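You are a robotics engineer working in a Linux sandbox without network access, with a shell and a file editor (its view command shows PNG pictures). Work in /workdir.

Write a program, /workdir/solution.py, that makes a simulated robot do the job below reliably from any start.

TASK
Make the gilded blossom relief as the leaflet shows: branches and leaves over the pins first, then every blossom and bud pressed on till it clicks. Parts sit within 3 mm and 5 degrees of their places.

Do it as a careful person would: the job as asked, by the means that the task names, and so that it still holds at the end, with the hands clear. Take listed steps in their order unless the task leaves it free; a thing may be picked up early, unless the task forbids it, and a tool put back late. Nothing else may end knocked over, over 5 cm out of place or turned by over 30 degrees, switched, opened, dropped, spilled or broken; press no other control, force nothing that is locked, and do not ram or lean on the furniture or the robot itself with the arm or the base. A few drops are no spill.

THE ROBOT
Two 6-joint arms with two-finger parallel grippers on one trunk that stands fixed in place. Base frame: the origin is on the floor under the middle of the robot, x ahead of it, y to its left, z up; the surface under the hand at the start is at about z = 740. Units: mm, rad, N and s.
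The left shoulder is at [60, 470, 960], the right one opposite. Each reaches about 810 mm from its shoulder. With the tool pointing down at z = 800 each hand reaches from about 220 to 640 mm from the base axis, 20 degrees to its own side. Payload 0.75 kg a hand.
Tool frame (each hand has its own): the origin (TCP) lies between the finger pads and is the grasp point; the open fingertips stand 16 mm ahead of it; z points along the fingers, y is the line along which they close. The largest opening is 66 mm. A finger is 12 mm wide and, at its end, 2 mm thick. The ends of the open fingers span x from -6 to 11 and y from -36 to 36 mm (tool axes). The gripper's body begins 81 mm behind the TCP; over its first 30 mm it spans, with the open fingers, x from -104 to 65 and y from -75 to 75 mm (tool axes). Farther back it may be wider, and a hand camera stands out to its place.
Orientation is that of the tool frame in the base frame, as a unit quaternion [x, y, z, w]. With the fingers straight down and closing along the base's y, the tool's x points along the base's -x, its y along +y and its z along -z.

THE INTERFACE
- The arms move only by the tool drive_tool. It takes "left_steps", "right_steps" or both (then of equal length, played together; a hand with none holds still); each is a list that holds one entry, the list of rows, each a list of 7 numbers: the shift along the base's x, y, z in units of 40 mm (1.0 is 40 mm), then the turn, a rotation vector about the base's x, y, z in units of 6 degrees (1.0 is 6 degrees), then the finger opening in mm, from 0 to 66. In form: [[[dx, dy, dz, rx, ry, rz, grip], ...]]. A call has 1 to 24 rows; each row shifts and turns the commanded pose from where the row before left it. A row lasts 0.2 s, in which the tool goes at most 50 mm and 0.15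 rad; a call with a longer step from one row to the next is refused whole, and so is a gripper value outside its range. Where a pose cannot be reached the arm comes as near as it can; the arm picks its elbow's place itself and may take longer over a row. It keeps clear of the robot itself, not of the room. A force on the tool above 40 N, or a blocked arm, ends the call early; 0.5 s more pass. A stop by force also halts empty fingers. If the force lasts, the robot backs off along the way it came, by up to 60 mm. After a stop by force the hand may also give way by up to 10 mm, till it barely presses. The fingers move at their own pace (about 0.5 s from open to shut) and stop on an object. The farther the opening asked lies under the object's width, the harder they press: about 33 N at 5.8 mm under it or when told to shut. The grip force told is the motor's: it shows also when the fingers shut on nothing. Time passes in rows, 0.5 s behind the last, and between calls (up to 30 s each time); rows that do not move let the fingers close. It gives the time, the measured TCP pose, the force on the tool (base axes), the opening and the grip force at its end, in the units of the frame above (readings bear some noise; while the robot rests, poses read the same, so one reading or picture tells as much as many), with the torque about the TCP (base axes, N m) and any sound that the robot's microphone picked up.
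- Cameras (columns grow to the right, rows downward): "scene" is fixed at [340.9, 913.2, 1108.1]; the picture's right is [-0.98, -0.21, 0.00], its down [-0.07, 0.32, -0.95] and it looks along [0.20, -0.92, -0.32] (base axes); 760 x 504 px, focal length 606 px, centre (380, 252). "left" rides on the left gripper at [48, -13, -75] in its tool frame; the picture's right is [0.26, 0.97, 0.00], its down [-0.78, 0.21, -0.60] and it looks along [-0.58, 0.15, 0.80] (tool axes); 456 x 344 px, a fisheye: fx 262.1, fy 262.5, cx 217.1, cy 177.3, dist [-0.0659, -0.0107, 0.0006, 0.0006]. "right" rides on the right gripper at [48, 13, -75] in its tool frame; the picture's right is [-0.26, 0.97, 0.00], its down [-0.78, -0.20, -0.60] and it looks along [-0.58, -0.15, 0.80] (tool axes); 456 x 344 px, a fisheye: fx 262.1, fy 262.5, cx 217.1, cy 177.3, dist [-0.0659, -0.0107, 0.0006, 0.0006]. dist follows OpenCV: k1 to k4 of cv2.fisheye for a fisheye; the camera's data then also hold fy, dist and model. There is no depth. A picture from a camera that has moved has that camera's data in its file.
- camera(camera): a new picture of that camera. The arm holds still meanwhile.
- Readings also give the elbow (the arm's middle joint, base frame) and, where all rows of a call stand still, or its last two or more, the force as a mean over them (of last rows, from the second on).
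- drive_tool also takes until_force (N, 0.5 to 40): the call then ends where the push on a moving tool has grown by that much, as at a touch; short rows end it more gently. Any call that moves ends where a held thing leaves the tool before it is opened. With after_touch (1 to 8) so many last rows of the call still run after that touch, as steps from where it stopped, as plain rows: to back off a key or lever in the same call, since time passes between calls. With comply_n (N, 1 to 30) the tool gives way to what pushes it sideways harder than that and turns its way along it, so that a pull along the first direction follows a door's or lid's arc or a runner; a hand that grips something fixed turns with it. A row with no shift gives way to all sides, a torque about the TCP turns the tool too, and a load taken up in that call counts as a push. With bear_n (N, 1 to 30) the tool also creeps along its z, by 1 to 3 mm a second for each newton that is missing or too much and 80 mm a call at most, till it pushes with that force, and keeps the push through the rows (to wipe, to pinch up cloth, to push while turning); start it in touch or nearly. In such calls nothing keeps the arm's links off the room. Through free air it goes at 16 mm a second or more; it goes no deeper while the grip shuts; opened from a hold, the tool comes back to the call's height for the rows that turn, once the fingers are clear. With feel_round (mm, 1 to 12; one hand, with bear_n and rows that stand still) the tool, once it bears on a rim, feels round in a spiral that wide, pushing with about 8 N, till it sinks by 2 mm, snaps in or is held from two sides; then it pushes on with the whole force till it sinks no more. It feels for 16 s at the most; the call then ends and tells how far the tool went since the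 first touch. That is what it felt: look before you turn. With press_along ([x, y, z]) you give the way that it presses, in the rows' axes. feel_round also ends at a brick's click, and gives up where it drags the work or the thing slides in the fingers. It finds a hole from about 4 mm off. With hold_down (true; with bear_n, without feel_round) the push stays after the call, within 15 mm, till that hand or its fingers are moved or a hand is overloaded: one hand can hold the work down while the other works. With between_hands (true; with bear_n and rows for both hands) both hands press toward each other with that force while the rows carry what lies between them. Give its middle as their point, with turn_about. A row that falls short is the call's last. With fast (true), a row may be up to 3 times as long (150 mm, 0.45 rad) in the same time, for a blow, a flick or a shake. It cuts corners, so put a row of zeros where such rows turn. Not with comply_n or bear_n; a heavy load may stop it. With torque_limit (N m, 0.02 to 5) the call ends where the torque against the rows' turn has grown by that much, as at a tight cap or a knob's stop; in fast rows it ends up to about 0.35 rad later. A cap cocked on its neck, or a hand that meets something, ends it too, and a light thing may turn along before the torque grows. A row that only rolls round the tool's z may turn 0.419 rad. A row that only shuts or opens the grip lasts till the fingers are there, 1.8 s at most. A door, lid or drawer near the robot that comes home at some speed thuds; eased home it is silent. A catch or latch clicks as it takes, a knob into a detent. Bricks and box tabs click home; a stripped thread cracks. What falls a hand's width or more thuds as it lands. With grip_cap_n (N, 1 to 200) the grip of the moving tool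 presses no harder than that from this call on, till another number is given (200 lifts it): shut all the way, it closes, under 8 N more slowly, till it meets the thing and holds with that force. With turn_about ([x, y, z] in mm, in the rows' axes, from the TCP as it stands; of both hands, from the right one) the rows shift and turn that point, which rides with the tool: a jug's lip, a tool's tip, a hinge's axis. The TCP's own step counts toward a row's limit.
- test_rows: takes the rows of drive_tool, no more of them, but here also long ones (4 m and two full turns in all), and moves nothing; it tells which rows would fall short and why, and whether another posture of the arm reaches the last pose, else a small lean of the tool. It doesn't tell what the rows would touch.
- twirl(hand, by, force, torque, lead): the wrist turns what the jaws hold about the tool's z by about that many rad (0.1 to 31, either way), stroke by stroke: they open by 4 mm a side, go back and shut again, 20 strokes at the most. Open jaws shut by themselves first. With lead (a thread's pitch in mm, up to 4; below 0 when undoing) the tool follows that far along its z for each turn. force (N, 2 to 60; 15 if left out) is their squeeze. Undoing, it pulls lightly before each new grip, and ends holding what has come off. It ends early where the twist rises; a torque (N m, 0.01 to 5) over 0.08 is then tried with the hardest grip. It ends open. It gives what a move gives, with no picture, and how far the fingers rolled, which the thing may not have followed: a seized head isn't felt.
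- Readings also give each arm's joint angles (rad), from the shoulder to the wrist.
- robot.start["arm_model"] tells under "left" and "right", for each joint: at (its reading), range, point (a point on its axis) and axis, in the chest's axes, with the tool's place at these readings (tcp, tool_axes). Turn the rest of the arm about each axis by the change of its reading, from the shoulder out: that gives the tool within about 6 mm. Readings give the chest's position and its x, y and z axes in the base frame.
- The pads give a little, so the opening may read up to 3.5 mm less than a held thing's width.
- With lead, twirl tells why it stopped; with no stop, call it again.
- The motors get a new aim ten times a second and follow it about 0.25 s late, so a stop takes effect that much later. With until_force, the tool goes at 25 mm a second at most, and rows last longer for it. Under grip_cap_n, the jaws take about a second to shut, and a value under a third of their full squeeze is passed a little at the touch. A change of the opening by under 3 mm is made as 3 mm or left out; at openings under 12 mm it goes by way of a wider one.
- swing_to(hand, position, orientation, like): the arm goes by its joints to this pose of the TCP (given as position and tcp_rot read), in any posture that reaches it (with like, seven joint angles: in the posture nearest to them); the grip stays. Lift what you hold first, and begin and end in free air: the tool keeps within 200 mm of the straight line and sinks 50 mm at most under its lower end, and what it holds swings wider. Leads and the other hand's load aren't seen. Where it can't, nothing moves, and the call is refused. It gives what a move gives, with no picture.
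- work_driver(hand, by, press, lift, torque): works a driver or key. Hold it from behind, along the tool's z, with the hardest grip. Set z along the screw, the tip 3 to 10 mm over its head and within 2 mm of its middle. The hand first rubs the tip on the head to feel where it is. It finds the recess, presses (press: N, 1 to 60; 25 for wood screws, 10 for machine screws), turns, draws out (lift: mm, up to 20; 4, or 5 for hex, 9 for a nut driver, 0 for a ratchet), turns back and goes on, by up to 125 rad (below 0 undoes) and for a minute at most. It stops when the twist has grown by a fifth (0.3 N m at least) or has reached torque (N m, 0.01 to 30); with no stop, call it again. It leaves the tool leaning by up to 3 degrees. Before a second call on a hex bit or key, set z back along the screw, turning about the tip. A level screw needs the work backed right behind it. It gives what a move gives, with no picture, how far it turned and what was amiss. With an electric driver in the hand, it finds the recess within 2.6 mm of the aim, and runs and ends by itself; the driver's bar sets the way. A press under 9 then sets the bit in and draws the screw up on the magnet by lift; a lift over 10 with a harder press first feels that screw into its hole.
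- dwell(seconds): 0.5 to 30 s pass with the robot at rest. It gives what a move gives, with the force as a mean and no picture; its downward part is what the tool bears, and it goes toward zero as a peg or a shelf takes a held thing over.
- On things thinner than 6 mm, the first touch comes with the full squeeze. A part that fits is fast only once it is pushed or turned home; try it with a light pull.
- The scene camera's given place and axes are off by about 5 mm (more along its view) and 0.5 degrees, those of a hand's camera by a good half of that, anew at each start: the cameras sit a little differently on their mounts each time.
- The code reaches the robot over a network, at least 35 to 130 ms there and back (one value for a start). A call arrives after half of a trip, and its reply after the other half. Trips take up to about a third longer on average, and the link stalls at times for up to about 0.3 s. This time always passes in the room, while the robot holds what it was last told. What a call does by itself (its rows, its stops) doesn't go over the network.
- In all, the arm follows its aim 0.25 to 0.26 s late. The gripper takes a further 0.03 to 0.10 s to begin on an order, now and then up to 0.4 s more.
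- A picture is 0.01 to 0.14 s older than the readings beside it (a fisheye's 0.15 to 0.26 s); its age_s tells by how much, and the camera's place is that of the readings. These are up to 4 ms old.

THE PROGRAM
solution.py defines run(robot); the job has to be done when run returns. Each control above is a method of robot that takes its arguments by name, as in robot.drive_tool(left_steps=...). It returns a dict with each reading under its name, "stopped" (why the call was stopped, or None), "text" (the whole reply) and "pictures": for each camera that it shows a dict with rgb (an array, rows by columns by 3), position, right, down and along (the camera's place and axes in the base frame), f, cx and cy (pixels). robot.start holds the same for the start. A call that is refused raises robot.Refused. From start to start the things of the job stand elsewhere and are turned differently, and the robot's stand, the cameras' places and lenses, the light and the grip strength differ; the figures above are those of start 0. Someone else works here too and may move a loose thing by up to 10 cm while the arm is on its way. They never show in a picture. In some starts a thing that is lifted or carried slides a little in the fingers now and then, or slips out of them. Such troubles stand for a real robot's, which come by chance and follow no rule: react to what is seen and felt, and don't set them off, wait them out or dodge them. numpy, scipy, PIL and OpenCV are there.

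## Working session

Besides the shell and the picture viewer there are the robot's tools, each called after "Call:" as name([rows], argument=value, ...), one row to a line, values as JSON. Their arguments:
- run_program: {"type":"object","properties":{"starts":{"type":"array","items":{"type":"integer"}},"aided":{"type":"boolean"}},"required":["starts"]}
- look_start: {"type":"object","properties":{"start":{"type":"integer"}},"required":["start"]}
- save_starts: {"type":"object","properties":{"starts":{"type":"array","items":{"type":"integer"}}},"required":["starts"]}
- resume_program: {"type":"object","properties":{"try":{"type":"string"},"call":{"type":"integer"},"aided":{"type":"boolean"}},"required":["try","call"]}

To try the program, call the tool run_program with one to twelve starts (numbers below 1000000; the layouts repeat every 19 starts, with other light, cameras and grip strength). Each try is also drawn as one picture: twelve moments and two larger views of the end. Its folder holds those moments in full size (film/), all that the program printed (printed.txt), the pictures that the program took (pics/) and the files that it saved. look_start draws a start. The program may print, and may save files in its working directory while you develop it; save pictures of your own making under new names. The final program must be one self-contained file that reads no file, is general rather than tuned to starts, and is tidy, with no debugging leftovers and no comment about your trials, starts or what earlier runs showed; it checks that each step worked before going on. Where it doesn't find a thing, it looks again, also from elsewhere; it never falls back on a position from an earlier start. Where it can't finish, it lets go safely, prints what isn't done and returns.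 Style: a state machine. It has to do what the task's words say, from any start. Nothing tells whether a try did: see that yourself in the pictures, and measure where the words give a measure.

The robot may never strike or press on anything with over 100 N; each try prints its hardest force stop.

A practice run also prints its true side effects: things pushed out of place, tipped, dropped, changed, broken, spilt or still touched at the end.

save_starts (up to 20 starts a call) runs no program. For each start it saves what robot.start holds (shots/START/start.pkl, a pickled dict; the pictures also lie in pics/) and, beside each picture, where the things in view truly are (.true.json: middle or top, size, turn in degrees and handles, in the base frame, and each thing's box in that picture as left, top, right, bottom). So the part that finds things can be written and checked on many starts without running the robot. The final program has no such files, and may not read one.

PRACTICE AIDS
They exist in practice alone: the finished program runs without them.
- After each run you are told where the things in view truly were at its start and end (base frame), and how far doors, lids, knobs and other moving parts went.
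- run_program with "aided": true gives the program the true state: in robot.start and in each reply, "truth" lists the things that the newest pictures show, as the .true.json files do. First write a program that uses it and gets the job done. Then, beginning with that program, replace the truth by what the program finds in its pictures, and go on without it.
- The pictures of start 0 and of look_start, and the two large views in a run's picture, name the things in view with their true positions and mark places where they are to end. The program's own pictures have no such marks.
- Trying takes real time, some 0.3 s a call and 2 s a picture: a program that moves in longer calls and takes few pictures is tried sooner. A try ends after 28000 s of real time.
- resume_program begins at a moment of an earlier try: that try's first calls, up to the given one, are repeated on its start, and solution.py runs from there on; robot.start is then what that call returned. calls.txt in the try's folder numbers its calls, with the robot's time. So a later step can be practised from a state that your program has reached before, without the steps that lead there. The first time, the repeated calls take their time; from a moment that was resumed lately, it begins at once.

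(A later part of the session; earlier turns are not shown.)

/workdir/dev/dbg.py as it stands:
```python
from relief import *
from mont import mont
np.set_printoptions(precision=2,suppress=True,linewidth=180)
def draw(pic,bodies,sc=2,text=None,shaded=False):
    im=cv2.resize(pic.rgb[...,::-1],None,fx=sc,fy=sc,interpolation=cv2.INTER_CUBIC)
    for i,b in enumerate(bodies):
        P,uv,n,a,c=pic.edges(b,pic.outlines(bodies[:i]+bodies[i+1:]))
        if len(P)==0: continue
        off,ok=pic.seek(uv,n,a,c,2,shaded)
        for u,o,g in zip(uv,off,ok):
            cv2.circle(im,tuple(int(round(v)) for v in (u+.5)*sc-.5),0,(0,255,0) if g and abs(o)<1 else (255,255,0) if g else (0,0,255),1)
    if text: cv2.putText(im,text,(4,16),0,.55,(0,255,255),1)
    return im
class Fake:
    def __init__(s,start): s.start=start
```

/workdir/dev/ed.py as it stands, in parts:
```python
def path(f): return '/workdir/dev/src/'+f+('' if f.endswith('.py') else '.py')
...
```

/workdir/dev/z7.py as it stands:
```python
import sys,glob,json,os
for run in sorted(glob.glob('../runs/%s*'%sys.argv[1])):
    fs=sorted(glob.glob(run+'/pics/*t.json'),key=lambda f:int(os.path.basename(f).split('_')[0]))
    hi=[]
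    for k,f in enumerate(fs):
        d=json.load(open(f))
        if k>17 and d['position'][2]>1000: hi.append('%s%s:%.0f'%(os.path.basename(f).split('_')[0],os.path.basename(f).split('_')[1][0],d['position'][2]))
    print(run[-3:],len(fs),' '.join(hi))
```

View /workdir/dev/b.png

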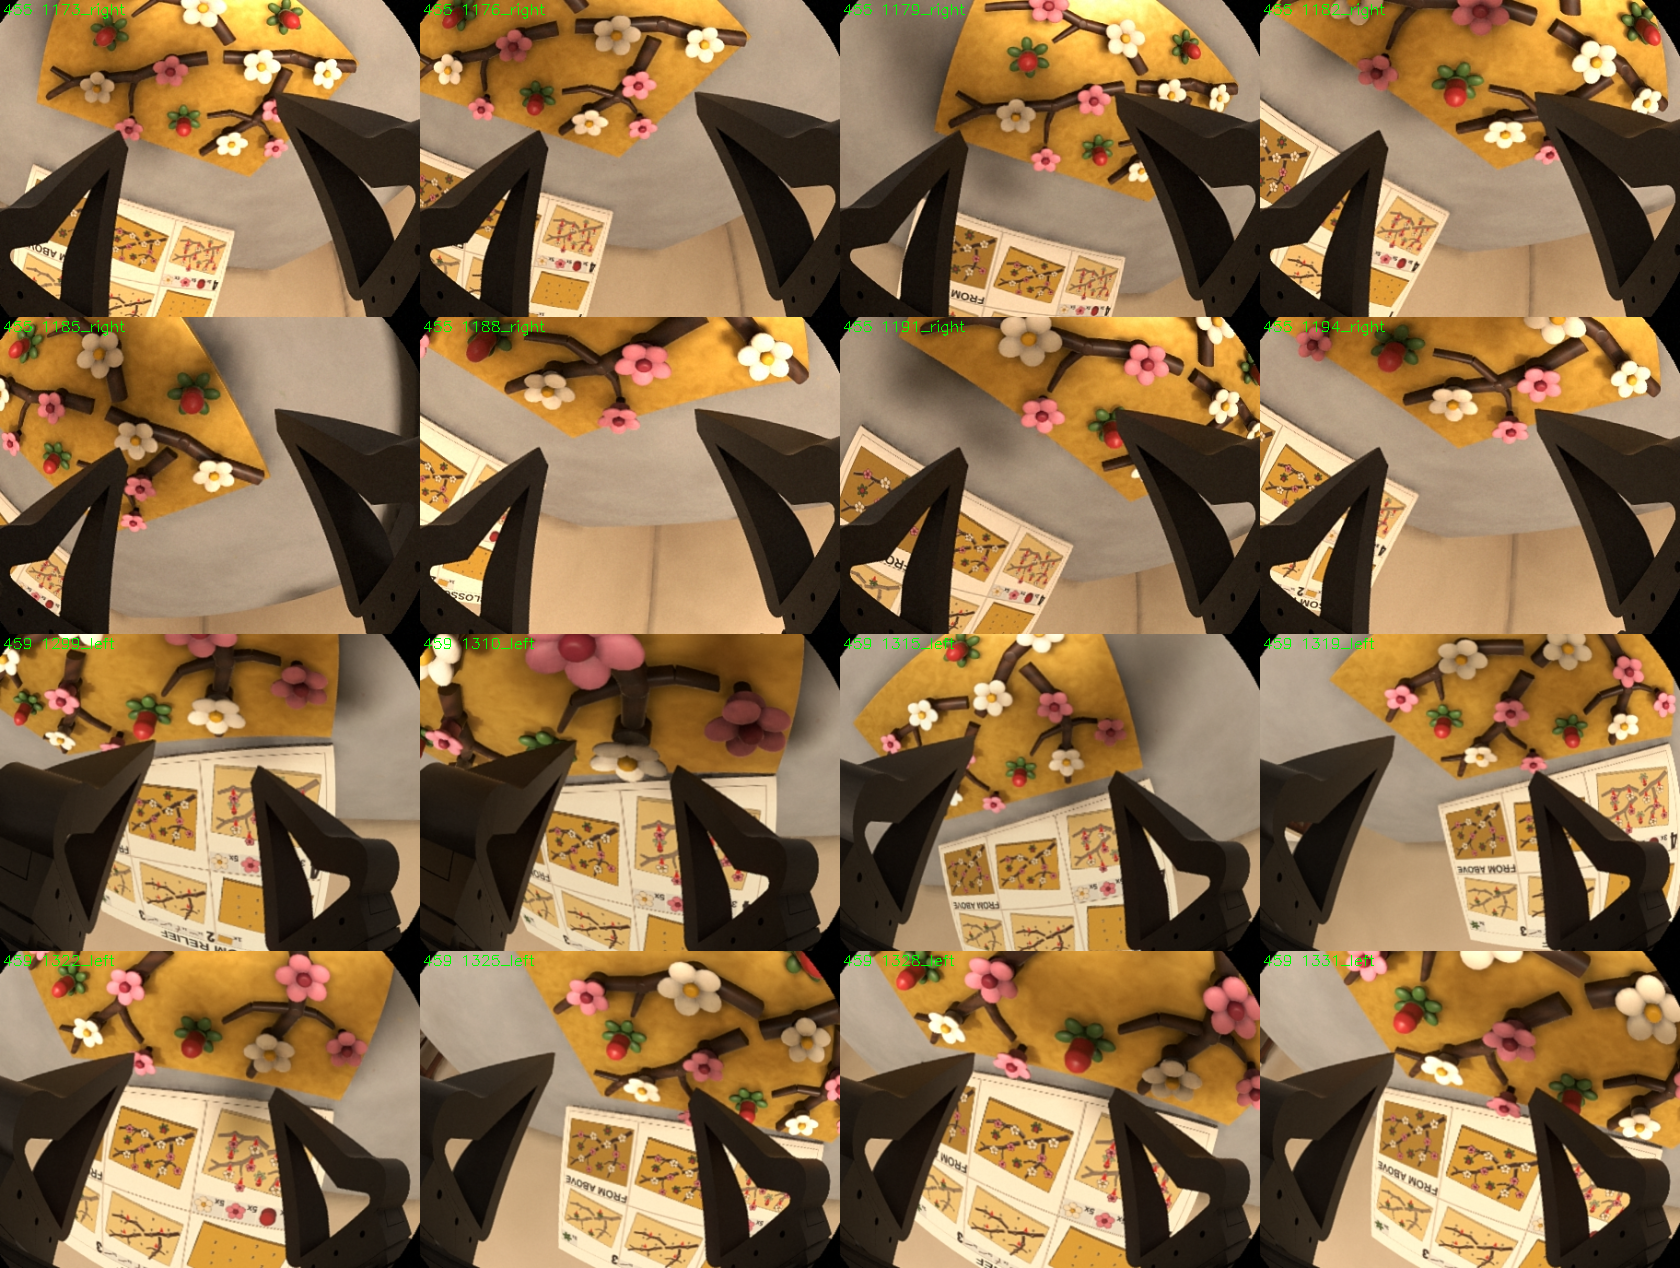

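Call:
run_program(starts=[460,461,462,463,464,465,466,467,468,469,470,475])

```text
start 460: the program ran to its end; ended at 1260 s after 1065 calls; force stops 0; side effects: none; picture: runs/069_start460/film.png
truly, at the start (base frame, mm): gilded panel middle [496.0, 16.0, 758.0], turned -96.0 degrees; thick branch middle [407.0, 276.0, 744.0], turned -118.0 degrees; long branch middle [623.0, 295.0, 744.0], turned -136.0 degrees; forked branch middle [408.0, 445.0, 744.0], turned -94.0 degrees; bent branch middle [582.0, 341.0, 744.0], turned -101.0 degrees; leaf rosette middle [660.0, 167.0, 744.0], turned -67.0 degrees; leaf rosette middle [675.0, 239.0, 744.0], turned -73.0 degrees; leaf rosette middle [709.0, 382.0, 744.0], turned -25.0 degrees; white blossom middle [449.0, -183.0, 747.0], turned -91.0 degrees; white blossom middle [512.0, -266.0, 747.0], turned -64.0 degrees; white blossom middle [656.0, -364.0, 747.0], turned -33.0 degrees; white blossom middle [329.0, -276.0, 747.0], turned 10.0 degrees; white blossom middle [574.0, -262.0, 747.0], turned 33.0 degrees; pink blossom middle [449.0, -246.0, 747.0], turned 36.0 degrees; pink blossom middle [562.0, -341.0, 747.0], turned 79.0 degrees; pink blossom middle [647.0, -185.0, 747.0], turned 128.0 degrees
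truly, at the end (base frame, mm): gilded panel middle [497.0, 5.0, 758.0], turned -91.0 degrees; thick branch middle [437.0, 86.0, 764.0], turned -91.0 degrees; long branch middle [535.0, -58.0, 764.0], turned -91.0 degrees; forked branch middle [523.0, 83.0, 764.0], turned -91.0 degrees; bent branch middle [454.0, -55.0, 764.0], turned -91.0 degrees; leaf rosette middle [496.0, -80.0, 764.0], turned -150.0 degrees; leaf rosette middle [557.0, 25.0, 764.0], turned -149.0 degrees; leaf rosette middle [410.0, 46.0, 764.0], turned -150.0 degrees; white blossom middle [547.0, -70.0, 776.0], turned -19.0 degrees; white blossom middle [463.0, 51.0, 776.0], turned 54.0 degrees; white blossom middle [553.0, 80.0, 776.0], turned -19.0 degrees; white blossom middle [428.0, 111.0, 776.0], turned 128.0 degrees; pink blossom middle [505.0, -15.0, 776.0], turned 125.0 degrees; pink blossom middle [493.0, 93.0, 776.0], turned 125.0 degrees; pink blossom middle [446.0, -84.0, 776.0], turned -91.0 degrees; pink blossom middle [582.0, -26.0, 776.0], turned -163.0 degrees
The relief is made.

start 461: the program ran to its end; ended at 1402 s after 1123 calls; force stops 0; side effects: none; picture: runs/069_start461/film.png
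truly, at the start (base frame, mm): gilded panel middle [496.0, 37.0, 758.0], turned -83.0 degrees; thick branch middle [438.0, 298.0, 744.0], turned -114.0 degrees; long branch middle [595.0, 317.0, 744.0], turned -124.0 degrees; forked branch middle [489.0, 496.0, 744.0], turned -77.0 degrees; bent branch middle [527.0, 316.0, 744.0], turned -98.0 degrees; leaf rosette middle [669.0, 215.0, 744.0], turned -109.0 degrees; leaf rosette middle [664.0, 294.0, 744.0], turned -79.0 degrees; leaf rosette middle [724.0, 319.0, 744.0], turned -68.0 degrees; white blossom middle [319.0, -79.0, 747.0], turned -103.0 degrees; white blossom middle [511.0, -262.0, 747.0], turned -49.0 degrees; white blossom middle [711.0, -226.0, 747.0], turned -56.0 degrees; white blossom middle [320.0, -296.0, 747.0], turned -24.0 degrees; white blossom middle [649.0, -183.0, 747.0], turned 34.0 degrees; pink blossom middle [416.0, -191.0, 747.0], turned 72.0 degrees; pink blossom middle [515.0, -375.0, 747.0], turned 117.0 degrees; pink blossom middle [569.0, -198.0, 747.0], turned 123.0 degrees
truly, at the end (base frame, mm): gilded panel middle [492.0, 19.0, 758.0], turned -84.0 degrees; thick branch middle [423.0, 93.0, 764.0], turned -84.0 degrees; long branch middle [537.0, -39.0, 764.0], turned -84.0 degrees; forked branch middle [509.0, 99.0, 764.0], turned -84.0 degrees; bent branch middle [457.0, -45.0, 764.0], turned -84.0 degrees; leaf rosette middle [401.0, 49.0, 764.0], turned -143.0 degrees; leaf rosette middle [549.0, 46.0, 764.0], turned -84.0 degrees; leaf rosette middle [501.0, -65.0, 764.0], turned 94.0 degrees; white blossom middle [440.0, -12.0, 776.0], turned -84.0 degrees; white blossom middle [453.0, 60.0, 776.0], turned 61.0 degrees; white blossom middle [539.0, 100.0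, 776.0], turned 133.0 degrees; white blossom middle [550.0, -50.0, 776.0], turned 60.0 degrees; white blossom middle [411.0, 116.0, 776.0], turned 133.0 degrees; pink blossom middle [452.0, -75.0, 776.0], turned 132.0 degrees; pink blossom middle [580.0, -1.0, 776.0], turned 133.0 degrees; pink blossom middle [478.0, 106.0, 776.0], turned 132.0 degrees
The relief is made.

start 462: the program ran to its end; ended at 1441 s after 1162 calls; force stops 0; side effects: none; picture: runs/069_start462/film.png
truly, at the start (base frame, mm): gilded panel middle [524.0, 9.0, 758.0], turned -92.0 degrees; thick branch middle [341.0, 263.0, 744.0], turned -97.0 degrees; long branch middle [600.0, 310.0, 744.0], turned -143.0 degrees; forked branch middle [516.0, 468.0, 744.0], turned -90.0 degrees; bent branch middle [533.0, 283.0, 744.0], turned -84.0 degrees; leaf rosette middle [662.0, 229.0, 744.0], turned -99.0 degrees; leaf rosette middle [690.0, 295.0, 744.0], turned -65.0 degrees; leaf rosette middle [671.0, 430.0, 744.0], turned -62.0 degrees; white blossom middle [419.0, -207.0, 747.0], turned -72.0 degrees; white blossom middle [514.0, -257.0, 747.0], turned -47.0 degrees; white blossom middle [641.0, -272.0, 747.0], turned -23.0 degrees; white blossom middle [521.0, -455.0, 747.0], turned 18.0 degrees; white blossom middle [689.0, -195.0, 747.0], turned 41.0 degrees; pink blossom middle [434.0, -289.0, 747.0], turned 40.0 degrees; pink blossom middle [444.0, -358.0, 747.0], turned 94.0 degrees; pink blossom middle [570.0, -195.0, 747.0], turned 144.0 degrees
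truly, at the end (base frame, mm): gilded panel middle [518.0, 3.0, 758.0], turned -92.0 degrees; thick branch middle [461.0, 86.0, 764.0], turned -92.0 degrees; long branch middle [554.0, -61.0, 764.0], turned -92.0 degrees; forked branch middle [547.0, 80.0, 764.0], turned -92.0 degrees; bent branch middle [473.0, -55.0, 764.0], turned -92.0 degrees; leaf rosette middle [578.0, 21.0, 764.0], turned -92.0 degrees; leaf rosette middle [514.0, -81.0, 764.0], turned -152.0 degrees; leaf rosette middle [432.0, 47.0, 764.0], turned -152.0 degrees; white blossom middle [565.0, -74.0, 776.0], turned -20.0 degrees; white blossom middle [462.0, -19.0, 776.0], turned -21.0 degrees; white blossom middle [453.0, 111.0, 776.0], turned 53.0 degrees; white blossom middle [485.0, 50.0, 776.0], turned 124.0 degrees; white blossom middle [576.0, 76.0, 776.0], turned 54.0 degrees; pink blossom middle [602.0, -30.0, 776.0], turned 52.0 degrees; pink blossom middle [525.0, -17.0, 776.0], turned -166.0 degrees; pink blossom middle [559.0, 127.0, 776.0], turned 123.0 degrees
The relief is made.

start 463: the program ran to its end; ended at 1544 s after 1261 calls; force stops 0; side effects: none; picture: runs/069_start463/film.png
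truly, at the start (base frame, mm): gilded panel middle [495.0, 49.0, 758.0], turned -89.0 degrees; thick branch middle [436.0, 299.0, 744.0], turned -121.0 degrees; long branch middle [594.0, 317.0, 744.0], turned -124.0 degrees; forked branch middle [385.0, 481.0, 744.0], turned -89.0 degrees; bent branch middle [524.0, 327.0, 744.0], turned -112.0 degrees; leaf rosette middle [677.0, 100.0, 744.0], turned -59.0 degrees; leaf rosette middle [662.0, 250.0, 744.0], turned -88.0 degrees; leaf rosette middle [695.0, 389.0, 744.0], turned -69.0 degrees; white blossom middle [409.0, -205.0, 747.0], turned -92.0 degrees; white blossom middle [519.0, -253.0, 747.0], turned -42.0 degrees; white blossom middle [703.0, -312.0, 747.0], turned -50.0 degrees; white blossom middle [430.0, -340.0, 747.0], turned 8.0 degrees; white blossom middle [650.0, -221.0, 747.0], turned 48.0 degrees; pink blossom middle [369.0, -262.0, 747.0], turned 100.0 degrees; pink blossom middle [488.0, -348.0, 747.0], turned 107.0 degrees; pink blossom middle [510.0, -141.0, 747.0], turned 132.0 degrees
truly, at the end (base frame, mm): gilded panel middle [492.0, 46.0, 758.0], turned -87.0 degrees; thick branch middle [427.0, 124.0, 764.0], turned -87.0 degrees; long branch middle [533.0, -15.0, 764.0], turned -87.0 degrees; forked branch middle [513.0, 125.0, 764.0], turned -87.0 degrees; bent branch middle [453.0, -16.0, 764.0], turned -87.0 degrees; leaf rosette middle [495.0, -39.0, 764.0], turned -146.0 degrees; leaf rosette middle [550.0, 69.0, 764.0], turned -147.0 degrees; leaf rosette middle [403.0, 81.0, 764.0], turned 153.0 degrees; white blossom middle [546.0, -26.0, 776.0], turned -15.0 degrees; white blossom middle [455.0, 90.0, 776.0], turned 56.0 degrees; white blossom middle [543.0,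 124.0, 776.0], turned -15.0 degrees; white blossom middle [438.0, 19.0, 776.0], turned 57.0 degrees; white blossom middle [417.0, 148.0, 776.0], turned 129.0 degrees; pink blossom middle [501.0, 27.0, 776.0], turned -159.0 degrees; pink blossom middle [578.0, 21.0, 776.0], turned 129.0 degrees; pink blossom middle [482.0, 134.0, 776.0], turned 128.0 degrees
The relief is made.

start 464: the program ran to its end; ended at 1473 s after 1174 calls; force stops 0; side effects: none; picture: runs/069_start464/film.png
truly, at the start (base frame, mm): gilded panel middle [491.0, 0.0, 758.0], turned -93.0 degrees; thick branch middle [329.0, 292.0, 744.0], turned -143.0 degrees; long branch middle [610.0, 270.0, 744.0], turned -144.0 degrees; forked branch middle [469.0, 462.0, 744.0], turned -82.0 degrees; bent branch middle [476.0, 279.0, 744.0], turned -108.0 degrees; leaf rosette middle [676.0, 185.0, 744.0], turned -78.0 degrees; leaf rosette middle [707.0, 294.0, 744.0], turned -87.0 degrees; leaf rosette middle [644.0, 376.0, 744.0], turned -64.0 degrees; white blossom middle [318.0, -85.0, 747.0], turned -74.0 degrees; white blossom middle [512.0, -266.0, 747.0], turned -48.0 degrees; white blossom middle [683.0, -340.0, 747.0], turned -23.0 degrees; white blossom middle [311.0, -294.0, 747.0], turned 13.0 degrees; white blossom middle [652.0, -134.0, 747.0], turned 8.0 degrees; pink blossom middle [449.0, -255.0, 747.0], turned 94.0 degrees; pink blossom middle [460.0, -356.0, 747.0], turned 73.0 degrees; pink blossom middle [612.0, -205.0, 747.0], turned 105.0 degrees
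truly, at the end (base frame, mm): gilded panel middle [480.0, -17.0, 758.0], turned -94.0 degrees; thick branch middle [425.0, 67.0, 764.0], turned -94.0 degrees; long branch middle [514.0, -82.0, 764.0], turned -94.0 degrees; forked branch middle [511.0, 58.0, 764.0], turned -94.0 degrees; bent branch middle [433.0, -74.0, 764.0], turned -94.0 degrees; leaf rosette middle [473.0, -102.0, 764.0], turned -154.0 degrees; leaf rosette middle [541.0, -2.0, 764.0], turned -95.0 degrees; leaf rosette middle [396.0, 29.0, 764.0], turned -95.0 degrees; white blossom middle [449.0, 30.0, 776.0], turned -22.0 degrees; white blossom middle [525.0, -95.0, 776.0], turned 49.0 degrees; white blossom middle [418.0, 93.0, 776.0], turned 50.0 degrees; white blossom middle [423.0, -38.0, 776.0], turned 49.0 degrees; white blossom middle [540.0, 54.0, 776.0], turned 50.0 degrees; pink blossom middle [423.0, -103.0, 776.0], turned -166.0 degrees; pink blossom middle [486.0, -38.0, 776.0], turned 121.0 degrees; pink blossom middle [481.0, 71.0, 776.0], turned 121.0 degrees
The relief is made.

start 465: the program ran to its end; ended at 1549 s after 1293 calls; force stops 0; side effects: none; picture: runs/069_start465/film.png
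truly, at the start (base frame, mm): gilded panel middle [494.0, 41.0, 758.0], turned -95.0 degrees; thick branch middle [314.0, 287.0, 744.0], turned -86.0 degrees; long branch middle [641.0, 328.0, 744.0], turned -108.0 degrees; forked branch middle [444.0, 442.0, 744.0], turned -90.0 degrees; bent branch middle [478.0, 300.0, 744.0], turned -103.0 degrees; leaf rosette middle [677.0, 177.0, 744.0], turned -80.0 degrees; leaf rosette middle [696.0, 241.0, 744.0], turned -37.0 degrees; leaf rosette middle [728.0, 326.0, 744.0], turned -71.0 degrees; white blossom middle [325.0, -106.0, 747.0], turned -75.0 degrees; white blossom middle [425.0, -167.0, 747.0], turned -39.0 degrees; white blossom middle [629.0, -312.0, 747.0], turned -54.0 degrees; white blossom middle [466.0, -403.0, 747.0], turned 7.0 degrees; white blossom middle [655.0, -149.0, 747.0], turned 25.0 degrees; pink blossom middle [459.0, -293.0, 747.0], turned 103.0 degrees; pink blossom middle [551.0, -256.0, 747.0], turned 94.0 degrees; pink blossom middle [575.0, -172.0, 747.0], turned 127.0 degrees
truly, at the end (base frame, mm): gilded panel middle [495.0, 40.0, 758.0], turned -90.0 degrees; thick branch middle [434.0, 121.0, 764.0], turned -90.0 degrees; long branch middle [533.0, -23.0, 764.0], turned -90.0 degrees; forked branch middle [520.0, 117.0, 764.0], turned -90.0 degrees; bent branch middle [452.0, -20.0, 764.0], turned -90.0 degrees; leaf rosette middle [494.0, -45.0, 764.0], turned 89.0 degrees; leaf rosette middle [407.0, 80.0, 764.0], turned -30.0 degrees; leaf rosette middle [554.0, 59.0, 764.0], turned -90.0 degrees; white blossom middle [460.0, 85.0, 776.0], turned -18.0 degrees; white blossom middle [440.0, 15.0, 776.0], turned -19.0 degrees; white blossom middle [425.0, 146.0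, 776.0], turned 53.0 degrees; white blossom middle [544.0, -35.0, 776.0], turned 125.0 degrees; pink blossom middle [502.0, 20.0, 776.0], turned -163.0 degrees; pink blossom middle [490.0, 128.0, 776.0], turned 126.0 degrees; pink blossom middle [531.0, 165.0, 776.0], turned -162.0 degrees; pink blossom middle [579.0, 9.0, 776.0], turned -162.0 degrees
The relief is made.

start 466: the program ran to its end; ended at 1531 s after 1204 calls; force stops 0; side effects: none; picture: runs/069_start466/film.png
truly, at the start (base frame, mm): gilded panel middle [506.0, 25.0, 758.0], turned -103.0 degrees; thick branch middle [322.0, 291.0, 744.0], turned -107.0 degrees; long branch middle [621.0, 318.0, 744.0], turned -140.0 degrees; forked branch middle [579.0, 472.0, 744.0], turned -72.0 degrees; bent branch middle [559.0, 303.0, 744.0], turned -110.0 degrees; leaf rosette middle [712.0, 207.0, 744.0], turned -106.0 degrees; leaf rosette middle [734.0, 280.0, 744.0], turned -56.0 degrees; leaf rosette middle [776.0, 375.0, 744.0], turned -4.0 degrees; white blossom middle [406.0, -192.0, 747.0], turned -88.0 degrees; white blossom middle [517.0, -263.0, 747.0], turned -56.0 degrees; white blossom middle [574.0, -339.0, 747.0], turned -47.0 degrees; white blossom middle [429.0, -422.0, 747.0], turned 0.0 degrees; white blossom middle [662.0, -243.0, 747.0], turned 24.0 degrees; pink blossom middle [456.0, -268.0, 747.0], turned 89.0 degrees; pink blossom middle [635.0, -351.0, 747.0], turned 118.0 degrees; pink blossom middle [587.0, -192.0, 747.0], turned 110.0 degrees
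truly, at the end (base frame, mm): gilded panel middle [505.0, 23.0, 758.0], turned -95.0 degrees; thick branch middle [453.0, 109.0, 764.0], turned -95.0 degrees; long branch middle [538.0, -44.0, 764.0], turned -95.0 degrees; forked branch middle [538.0, 98.0, 764.0], turned -95.0 degrees; bent branch middle [458.0, -34.0, 764.0], turned -95.0 degrees; leaf rosette middle [567.0, 37.0, 764.0], turned -36.0 degrees; leaf rosette middle [422.0, 70.0, 764.0], turned -35.0 degrees; leaf rosette middle [497.0, -62.0, 764.0], turned -96.0 degrees; white blossom middle [475.0, 71.0, 776.0], turned -22.0 degrees; white blossom middle [449.0, 3.0, 776.0], turned -24.0 degrees; white blossom middle [446.0, 134.0, 776.0], turned 50.0 degrees; white blossom middle [548.0, -56.0, 776.0], turned 120.0 degrees; white blossom middle [567.0, 93.0, 776.0], turned 49.0 degrees; pink blossom middle [447.0, -62.0, 776.0], turned -167.0 degrees; pink blossom middle [553.0, 144.0, 776.0], turned -167.0 degrees; pink blossom middle [509.0, 111.0, 776.0], turned 121.0 degrees
The relief is made.

start 467: the program ran to its end; ended at 1635 s after 1372 calls; force stops 0; side effects: none; picture: runs/069_start467/film.png
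truly, at the start (base frame, mm): gilded panel middle [559.0, 9.0, 758.0], turned -88.0 degrees; thick branch middle [307.0, 187.0, 744.0], turned -99.0 degrees; long branch middle [615.0, 318.0, 744.0], turned -145.0 degrees; forked branch middle [599.0, 494.0, 744.0], turned -103.0 degrees; bent branch middle [434.0, 259.0, 744.0], turned -71.0 degrees; leaf rosette middle [707.0, 215.0, 744.0], turned -93.0 degrees; leaf rosette middle [554.0, 377.0, 744.0], turned -36.0 degrees; leaf rosette middle [702.0, 360.0, 744.0], turned -31.0 degrees; white blossom middle [404.0, -82.0, 747.0], turned -103.0 degrees; white blossom middle [396.0, -199.0, 747.0], turned -35.0 degrees; white blossom middle [663.0, -314.0, 747.0], turned -9.0 degrees; white blossom middle [511.0, -434.0, 747.0], turned 29.0 degrees; white blossom middle [649.0, -190.0, 747.0], turned 19.0 degrees; pink blossom middle [312.0, -182.0, 747.0], turned 54.0 degrees; pink blossom middle [493.0, -350.0, 747.0], turned 107.0 degrees; pink blossom middle [583.0, -190.0, 747.0], turned 113.0 degrees
truly, at the end (base frame, mm): gilded panel middle [548.0, 2.0, 758.0], turned -91.0 degrees; thick branch middle [490.0, 84.0, 764.0], turned -91.0 degrees; long branch middle [585.0, -62.0, 764.0], turned -91.0 degrees; forked branch middle [575.0, 79.0, 764.0], turned -91.0 degrees; bent branch middle [504.0, -57.0, 764.0], turned -91.0 degrees; leaf rosette middle [546.0, -83.0, 764.0], turned -152.0 degrees; leaf rosette middle [462.0, 44.0, 764.0], turned -91.0 degrees; leaf rosette middle [608.0, 20.0, 764.0], turned -92.0 degrees; white blossom middle [493.0, -22.0, 776.0], turned -92.0 degrees; white blossom middle [597.0, -74.0, 776.0], turned 53.0 degrees; white blossom middle [605.0, 76.0,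 776.0], turned 55.0 degrees; white blossom middle [514.0, 48.0, 776.0], turned 125.0 degrees; white blossom middle [481.0, 109.0, 776.0], turned 55.0 degrees; pink blossom middle [496.0, -87.0, 776.0], turned 125.0 degrees; pink blossom middle [556.0, -18.0, 776.0], turned -164.0 degrees; pink blossom middle [587.0, 126.0, 776.0], turned -163.0 degrees
The relief is made.

start 468: the program ran to its end; ended at 1517 s after 1276 calls; force stops 0; side effects: none; picture: runs/069_start468/film.png
truly, at the start (base frame, mm): gilded panel middle [542.0, 21.0, 758.0], turned -92.0 degrees; thick branch middle [396.0, 304.0, 744.0], turned -130.0 degrees; long branch middle [631.0, 309.0, 744.0], turned -115.0 degrees; forked branch middle [594.0, 466.0, 744.0], turned -81.0 degrees; bent branch middle [512.0, 306.0, 744.0], turned -91.0 degrees; leaf rosette middle [699.0, 138.0, 744.0], turned -87.0 degrees; leaf rosette middle [760.0, 298.0, 744.0], turned -42.0 degrees; leaf rosette middle [750.0, 387.0, 744.0], turned -57.0 degrees; white blossom middle [449.0, -211.0, 747.0], turned -91.0 degrees; white blossom middle [388.0, -171.0, 747.0], turned -83.0 degrees; white blossom middle [587.0, -338.0, 747.0], turned -32.0 degrees; white blossom middle [515.0, -382.0, 747.0], turned 5.0 degrees; white blossom middle [642.0, -225.0, 747.0], turned 36.0 degrees; pink blossom middle [444.0, -314.0, 747.0], turned 40.0 degrees; pink blossom middle [461.0, -371.0, 747.0], turned 102.0 degrees; pink blossom middle [571.0, -182.0, 747.0], turned 96.0 degrees
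truly, at the end (base frame, mm): gilded panel middle [534.0, 16.0, 758.0], turned -94.0 degrees; thick branch middle [479.0, 101.0, 764.0], turned -94.0 degrees; long branch middle [568.0, -49.0, 764.0], turned -94.0 degrees; forked branch middle [565.0, 92.0, 764.0], turned -94.0 degrees; bent branch middle [488.0, -41.0, 764.0], turned -94.0 degrees; leaf rosette middle [595.0, 32.0, 764.0], turned 145.0 degrees; leaf rosette middle [528.0, -69.0, 764.0], turned -154.0 degrees; leaf rosette middle [450.0, 62.0, 764.0], turned 147.0 degrees; white blossom middle [579.0, -62.0, 776.0], turned -22.0 degrees; white blossom middle [503.0, 63.0, 776.0], turned -22.0 degrees; white blossom middle [472.0, 126.0, 776.0], turned 51.0 degrees; white blossom middle [478.0, -5.0, 776.0], turned 51.0 degrees; white blossom middle [594.0, 87.0, 776.0], turned 51.0 degrees; pink blossom middle [478.0, -70.0, 776.0], turned 122.0 degrees; pink blossom middle [541.0, -4.0, 776.0], turned -166.0 degrees; pink blossom middle [617.0, -19.0, 776.0], turned 122.0 degrees
The relief is made.

start 469: the program ran to its end; ended at 1423 s after 1218 calls; force stops 0; side effects: none; picture: runs/069_start469/film.png
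truly, at the start (base frame, mm): gilded panel middle [532.0, 11.0, 758.0], turned -87.0 degrees; thick branch middle [301.0, 255.0, 744.0], turned -133.0 degrees; long branch middle [633.0, 343.0, 744.0], turned -97.0 degrees; forked branch middle [355.0, 453.0, 744.0], turned -73.0 degrees; bent branch middle [494.0, 343.0, 744.0], turned -106.0 degrees; leaf rosette middle [690.0, 172.0, 744.0], turned -71.0 degrees; leaf rosette middle [711.0, 256.0, 744.0], turned -77.0 degrees; leaf rosette middle [582.0, 250.0, 744.0], turned -13.0 degrees; white blossom middle [313.0, -88.0, 747.0], turned -113.0 degrees; white blossom middle [515.0, -270.0, 747.0], turned -64.0 degrees; white blossom middle [663.0, -266.0, 747.0], turned 9.0 degrees; white blossom middle [368.0, -383.0, 747.0], turned -3.0 degrees; white blossom middle [666.0, -208.0, 747.0], turned 71.0 degrees; pink blossom middle [394.0, -231.0, 747.0], turned 59.0 degrees; pink blossom middle [571.0, -336.0, 747.0], turned 89.0 degrees; pink blossom middle [456.0, -201.0, 747.0], turned 95.0 degrees
truly, at the end (base frame, mm): gilded panel middle [525.0, 6.0, 758.0], turned -94.0 degrees; thick branch middle [470.0, 90.0, 764.0], turned -94.0 degrees; long branch middle [559.0, -60.0, 764.0], turned -94.0 degrees; forked branch middle [556.0, 81.0, 764.0], turned -94.0 degrees; bent branch middle [478.0, -51.0, 764.0], turned -94.0 degrees; leaf rosette middle [518.0, -79.0, 764.0], turned -154.0 degrees; leaf rosette middle [586.0, 21.0, 764.0], turned 146.0 degrees; leaf rosette middle [440.0, 52.0, 764.0], turned -34.0 degrees; white blossom middle [569.0, -73.0, 776.0], turned -94.0 degrees; white blossom middle [493.0, 53.0, 776.0], turned 51.0 degrees; white blossom middle [463.0, 116.0, 776.0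], turned 49.0 degrees; white blossom middle [468.0, -15.0, 776.0], turned 50.0 degrees; white blossom middle [585.0, 77.0, 776.0], turned 123.0 degrees; pink blossom middle [531.0, -15.0, 776.0], turned 121.0 degrees; pink blossom middle [526.0, 94.0, 776.0], turned 122.0 degrees; pink blossom middle [608.0, -30.0, 776.0], turned 122.0 degrees
The relief is made.

start 470: the program ran to its end; ended at 1600 s after 1274 calls; force stops 0; side effects: none; picture: runs/069_start470/film.png
truly, at the start (base frame, mm): gilded panel middle [493.0, 13.0, 758.0], turned -94.0 degrees; thick branch middle [391.0, 280.0, 744.0], turned -111.0 degrees; long branch middle [586.0, 327.0, 744.0], turned -99.0 degrees; forked branch middle [570.0, 452.0, 744.0], turned -86.0 degrees; bent branch middle [536.0, 294.0, 744.0], turned -72.0 degrees; leaf rosette middle [655.0, 188.0, 744.0], turned -75.0 degrees; leaf rosette middle [728.0, 256.0, 744.0], turned -54.0 degrees; leaf rosette middle [727.0, 337.0, 744.0], turned -43.0 degrees; white blossom middle [372.0, -194.0, 747.0], turned -120.0 degrees; white blossom middle [509.0, -275.0, 747.0], turned -41.0 degrees; white blossom middle [666.0, -312.0, 747.0], turned -8.0 degrees; white blossom middle [379.0, -291.0, 747.0], turned -10.0 degrees; white blossom middle [651.0, -190.0, 747.0], turned 6.0 degrees; pink blossom middle [443.0, -239.0, 747.0], turned 69.0 degrees; pink blossom middle [439.0, -299.0, 747.0], turned 81.0 degrees; pink blossom middle [669.0, -104.0, 747.0], turned 137.0 degrees
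truly, at the end (base frame, mm): gilded panel middle [491.0, -1.0, 758.0], turned -91.0 degrees; thick branch middle [431.0, 80.0, 764.0], turned -91.0 degrees; long branch middle [529.0, -64.0, 764.0], turned -91.0 degrees; forked branch middle [517.0, 76.0, 764.0], turned -91.0 degrees; bent branch middle [448.0, -61.0, 764.0], turned -91.0 degrees; leaf rosette middle [551.0, 18.0, 764.0], turned -90.0 degrees; leaf rosette middle [490.0, -86.0, 764.0], turned -150.0 degrees; leaf rosette middle [404.0, 40.0, 764.0], turned -150.0 degrees; white blossom middle [457.0, 45.0, 776.0], turned 54.0 degrees; white blossom middle [423.0, 105.0, 776.0], turned 54.0 degrees; white blossom middle [541.0, -76.0, 776.0], turned 53.0 degrees; white blossom middle [547.0, 74.0, 776.0], turned 51.0 degrees; pink blossom middle [576.0, -32.0, 776.0], turned 54.0 degrees; pink blossom middle [440.0, -90.0, 776.0], turned -163.0 degrees; pink blossom middle [528.0, 124.0, 776.0], turned -162.0 degrees; pink blossom middle [499.0, -21.0, 776.0], turned 125.0 degrees
The relief is made.

start 475: the program ran to its end; ended at 1388 s after 1142 calls; force stops 0; side effects: none; picture: runs/069_start475/film.png
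truly, at the start (base frame, mm): gilded panel middle [536.0, -75.0, 758.0], turned -91.0 degrees; thick branch middle [387.0, 198.0, 744.0], turned -126.0 degrees; long branch middle [606.0, 191.0, 744.0], turned -132.0 degrees; forked branch middle [356.0, 370.0, 744.0], turned -98.0 degrees; bent branch middle [528.0, 211.0, 744.0], turned -83.0 degrees; leaf rosette middle [620.0, 125.0, 744.0], turned -111.0 degrees; leaf rosette middle [696.0, 197.0, 744.0], turned -66.0 degrees; leaf rosette middle [710.0, 306.0, 744.0], turned 0.0 degrees; white blossom middle [366.0, -298.0, 747.0], turned -85.0 degrees; white blossom middle [505.0, -373.0, 747.0], turned -57.0 degrees; white blossom middle [579.0, -425.0, 747.0], turned -44.0 degrees; white blossom middle [502.0, -548.0, 747.0], turned -11.0 degrees; white blossom middle [736.0, -284.0, 747.0], turned 12.0 degrees; pink blossom middle [442.0, -322.0, 747.0], turned 53.0 degrees; pink blossom middle [395.0, -411.0, 747.0], turned 94.0 degrees; pink blossom middle [614.0, -294.0, 747.0], turned 122.0 degrees
truly, at the end (base frame, mm): gilded panel middle [544.0, -79.0, 758.0], turned -91.0 degrees; thick branch middle [485.0, 2.0, 764.0], turned -91.0 degrees; long branch middle [582.0, -143.0, 764.0], turned -91.0 degrees; forked branch middle [571.0, -2.0, 764.0], turned -91.0 degrees; bent branch middle [501.0, -139.0, 764.0], turned -91.0 degrees; leaf rosette middle [458.0, -38.0, 764.0], turned 148.0 degrees; leaf rosette middle [543.0, -164.0, 764.0], turned -151.0 degrees; leaf rosette middle [604.0, -60.0, 764.0], turned -32.0 degrees; white blossom middle [489.0, -103.0, 776.0], turned -19.0 degrees; white blossom middle [510.0, -34.0, 776.0], turned 53.0 degrees; white blossom middle [476.0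, 27.0, 776.0], turned 53.0 degrees; white blossom middle [593.0, -155.0, 776.0], turned 125.0 degrees; white blossom middle [601.0, -5.0, 776.0], turned 52.0 degrees; pink blossom middle [493.0, -168.0, 776.0], turned 124.0 degrees; pink blossom middle [552.0, -99.0, 776.0], turned -164.0 degrees; pink blossom middle [541.0, 9.0, 776.0], turned 125.0 degrees
The relief is made.
```

```bash
cd /workdir/dev; sed -e 's/\[-7:\]/[-10:]/' z6.py > z6d.py; python3 z6d.py 069 2>&1 | tail -14; python3 z7.py 069 2>&1 | tail -14; cmp ../solution.py solution_068.py && echo same
```

```text
460 seen 19 of 20; worst xy 1.4 z 1.3 turn 2.3 unseen ['pink blossom(90, -50)']
461 seen 20 of 20; worst xy 2.4 z 1.5 turn 1.9 unseen []
462 seen 20 of 20; worst xy 1.4 z 1.7 turn 2.0 unseen []
463 seen 20 of 20; worst xy 1.9 z 1.2 turn 1.5 unseen []
464 seen 20 of 20; worst xy 1.5 z 1.9 turn 1.5 unseen []
465 seen 20 of 20; worst xy 1.8 z 1.5 turn 0.9 unseen []
466 seen 20 of 20; worst xy 1.5 z 1.3 turn 1.5 unseen []
467 seen 20 of 20; worst xy 1.5 z 1.8 turn 2.5 unseen []
468 seen 20 of 20; worst xy 1.9 z 1.8 turn 1.5 unseen []
469 seen 20 of 20; worst xy 2.1 z 1.9 turn 1.3 unseen []
470 seen 20 of 20; worst xy 1.6 z 1.8 turn 2.0 unseen []
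475 seen 20 of 20; worst xy 1.4 z 1.5 turn 1.2 unseen []
460 175 
461 184 
462 183 
463 211 298l:1014
464 209 
465 210 077l:1008
466 196 
467 220 
468 198 
469 193 
470 201 287l:1017
475 184 
same
```

View /workdir/dev/a.png

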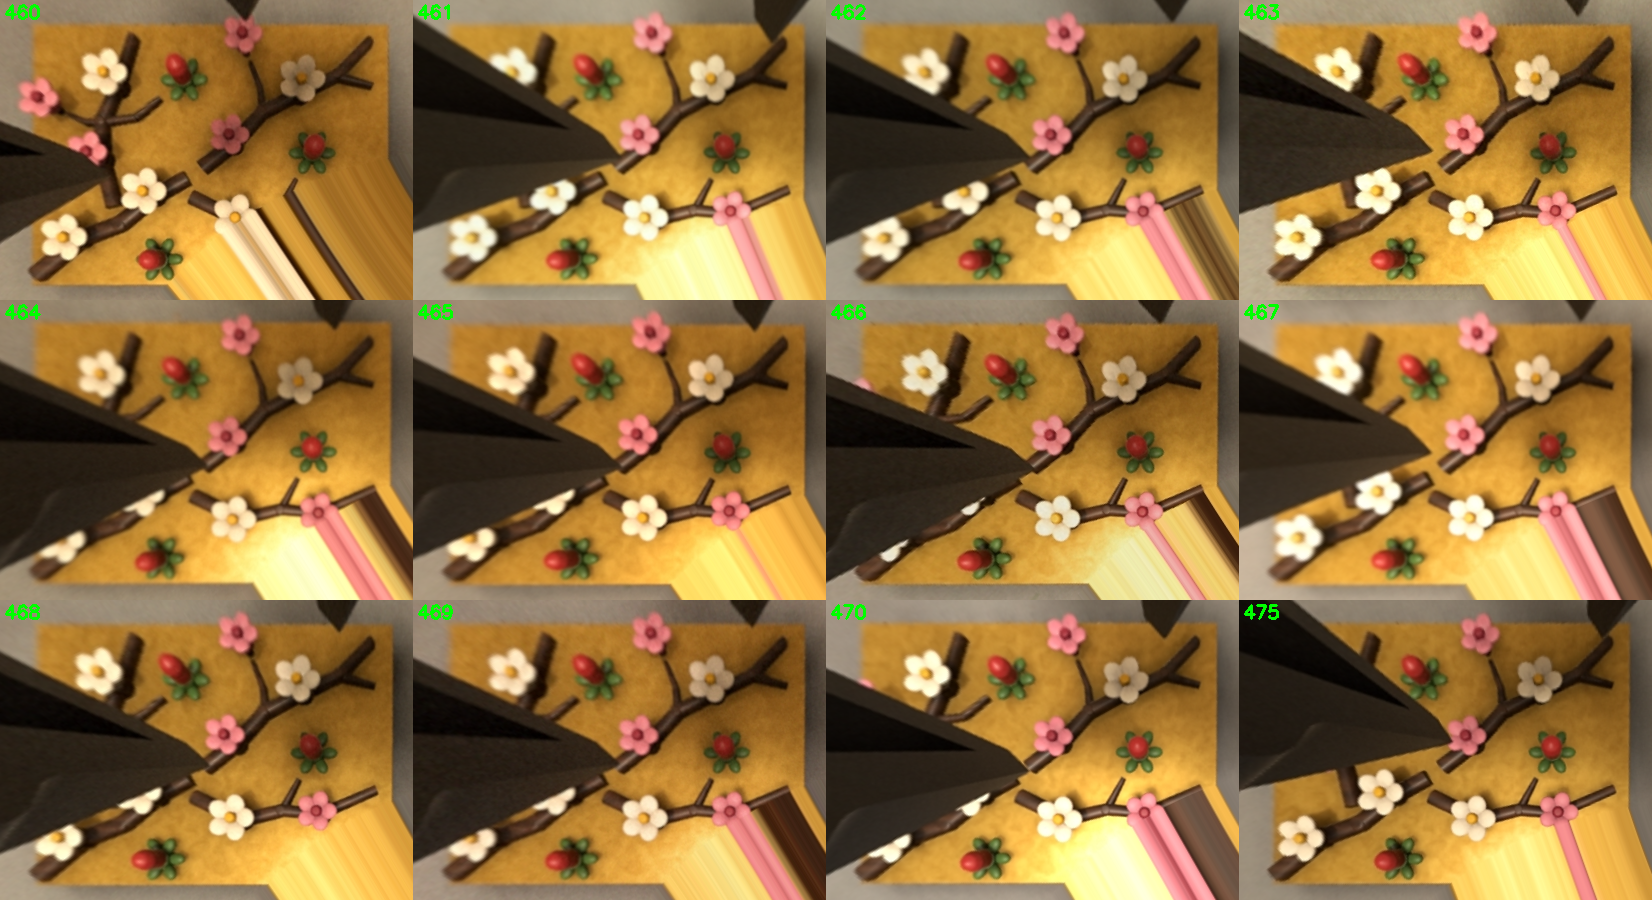

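```bash
cd /workdir/dev && python3 - <<'EOF'
import glob,os,cv2,numpy as np
T=[]
for s,n in ((463,298),(465,77),(470,287)):
    fs=sorted(glob.glob('/workdir/runs/069_start%d/pics/*t.png'%s),key=lambda f:int(os.path.basename(f).split('_')[0]))
    i=[int(os.path.basename(f).split('_')[0]) for f in fs].index(n)
    for f in fs[i-3:i+2]:
        t=cv2.resize(cv2.imread(f),(320,241)); cv2.putText(t,'%d %s'%(s,os.path.basename(f)[:-4]),(2,14),0,.5,(0,255,0),1); T.append(t)
cv2.imwrite('b.png',np.vstack([np.hstack(T[i:i+5]) for i in range(0,15,5)]))
EOF
```

```text
(no output)
```

View /workdir/dev/b.png

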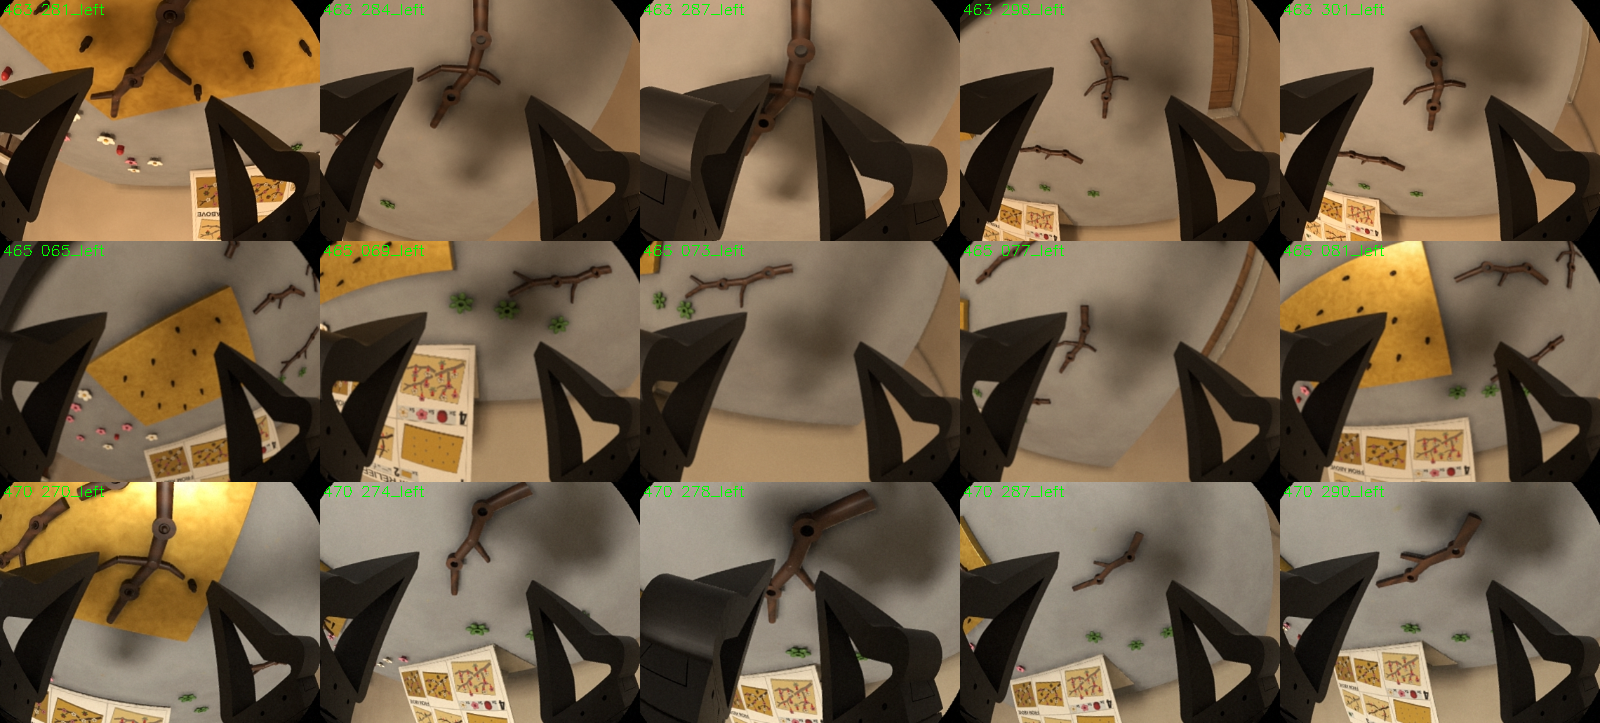

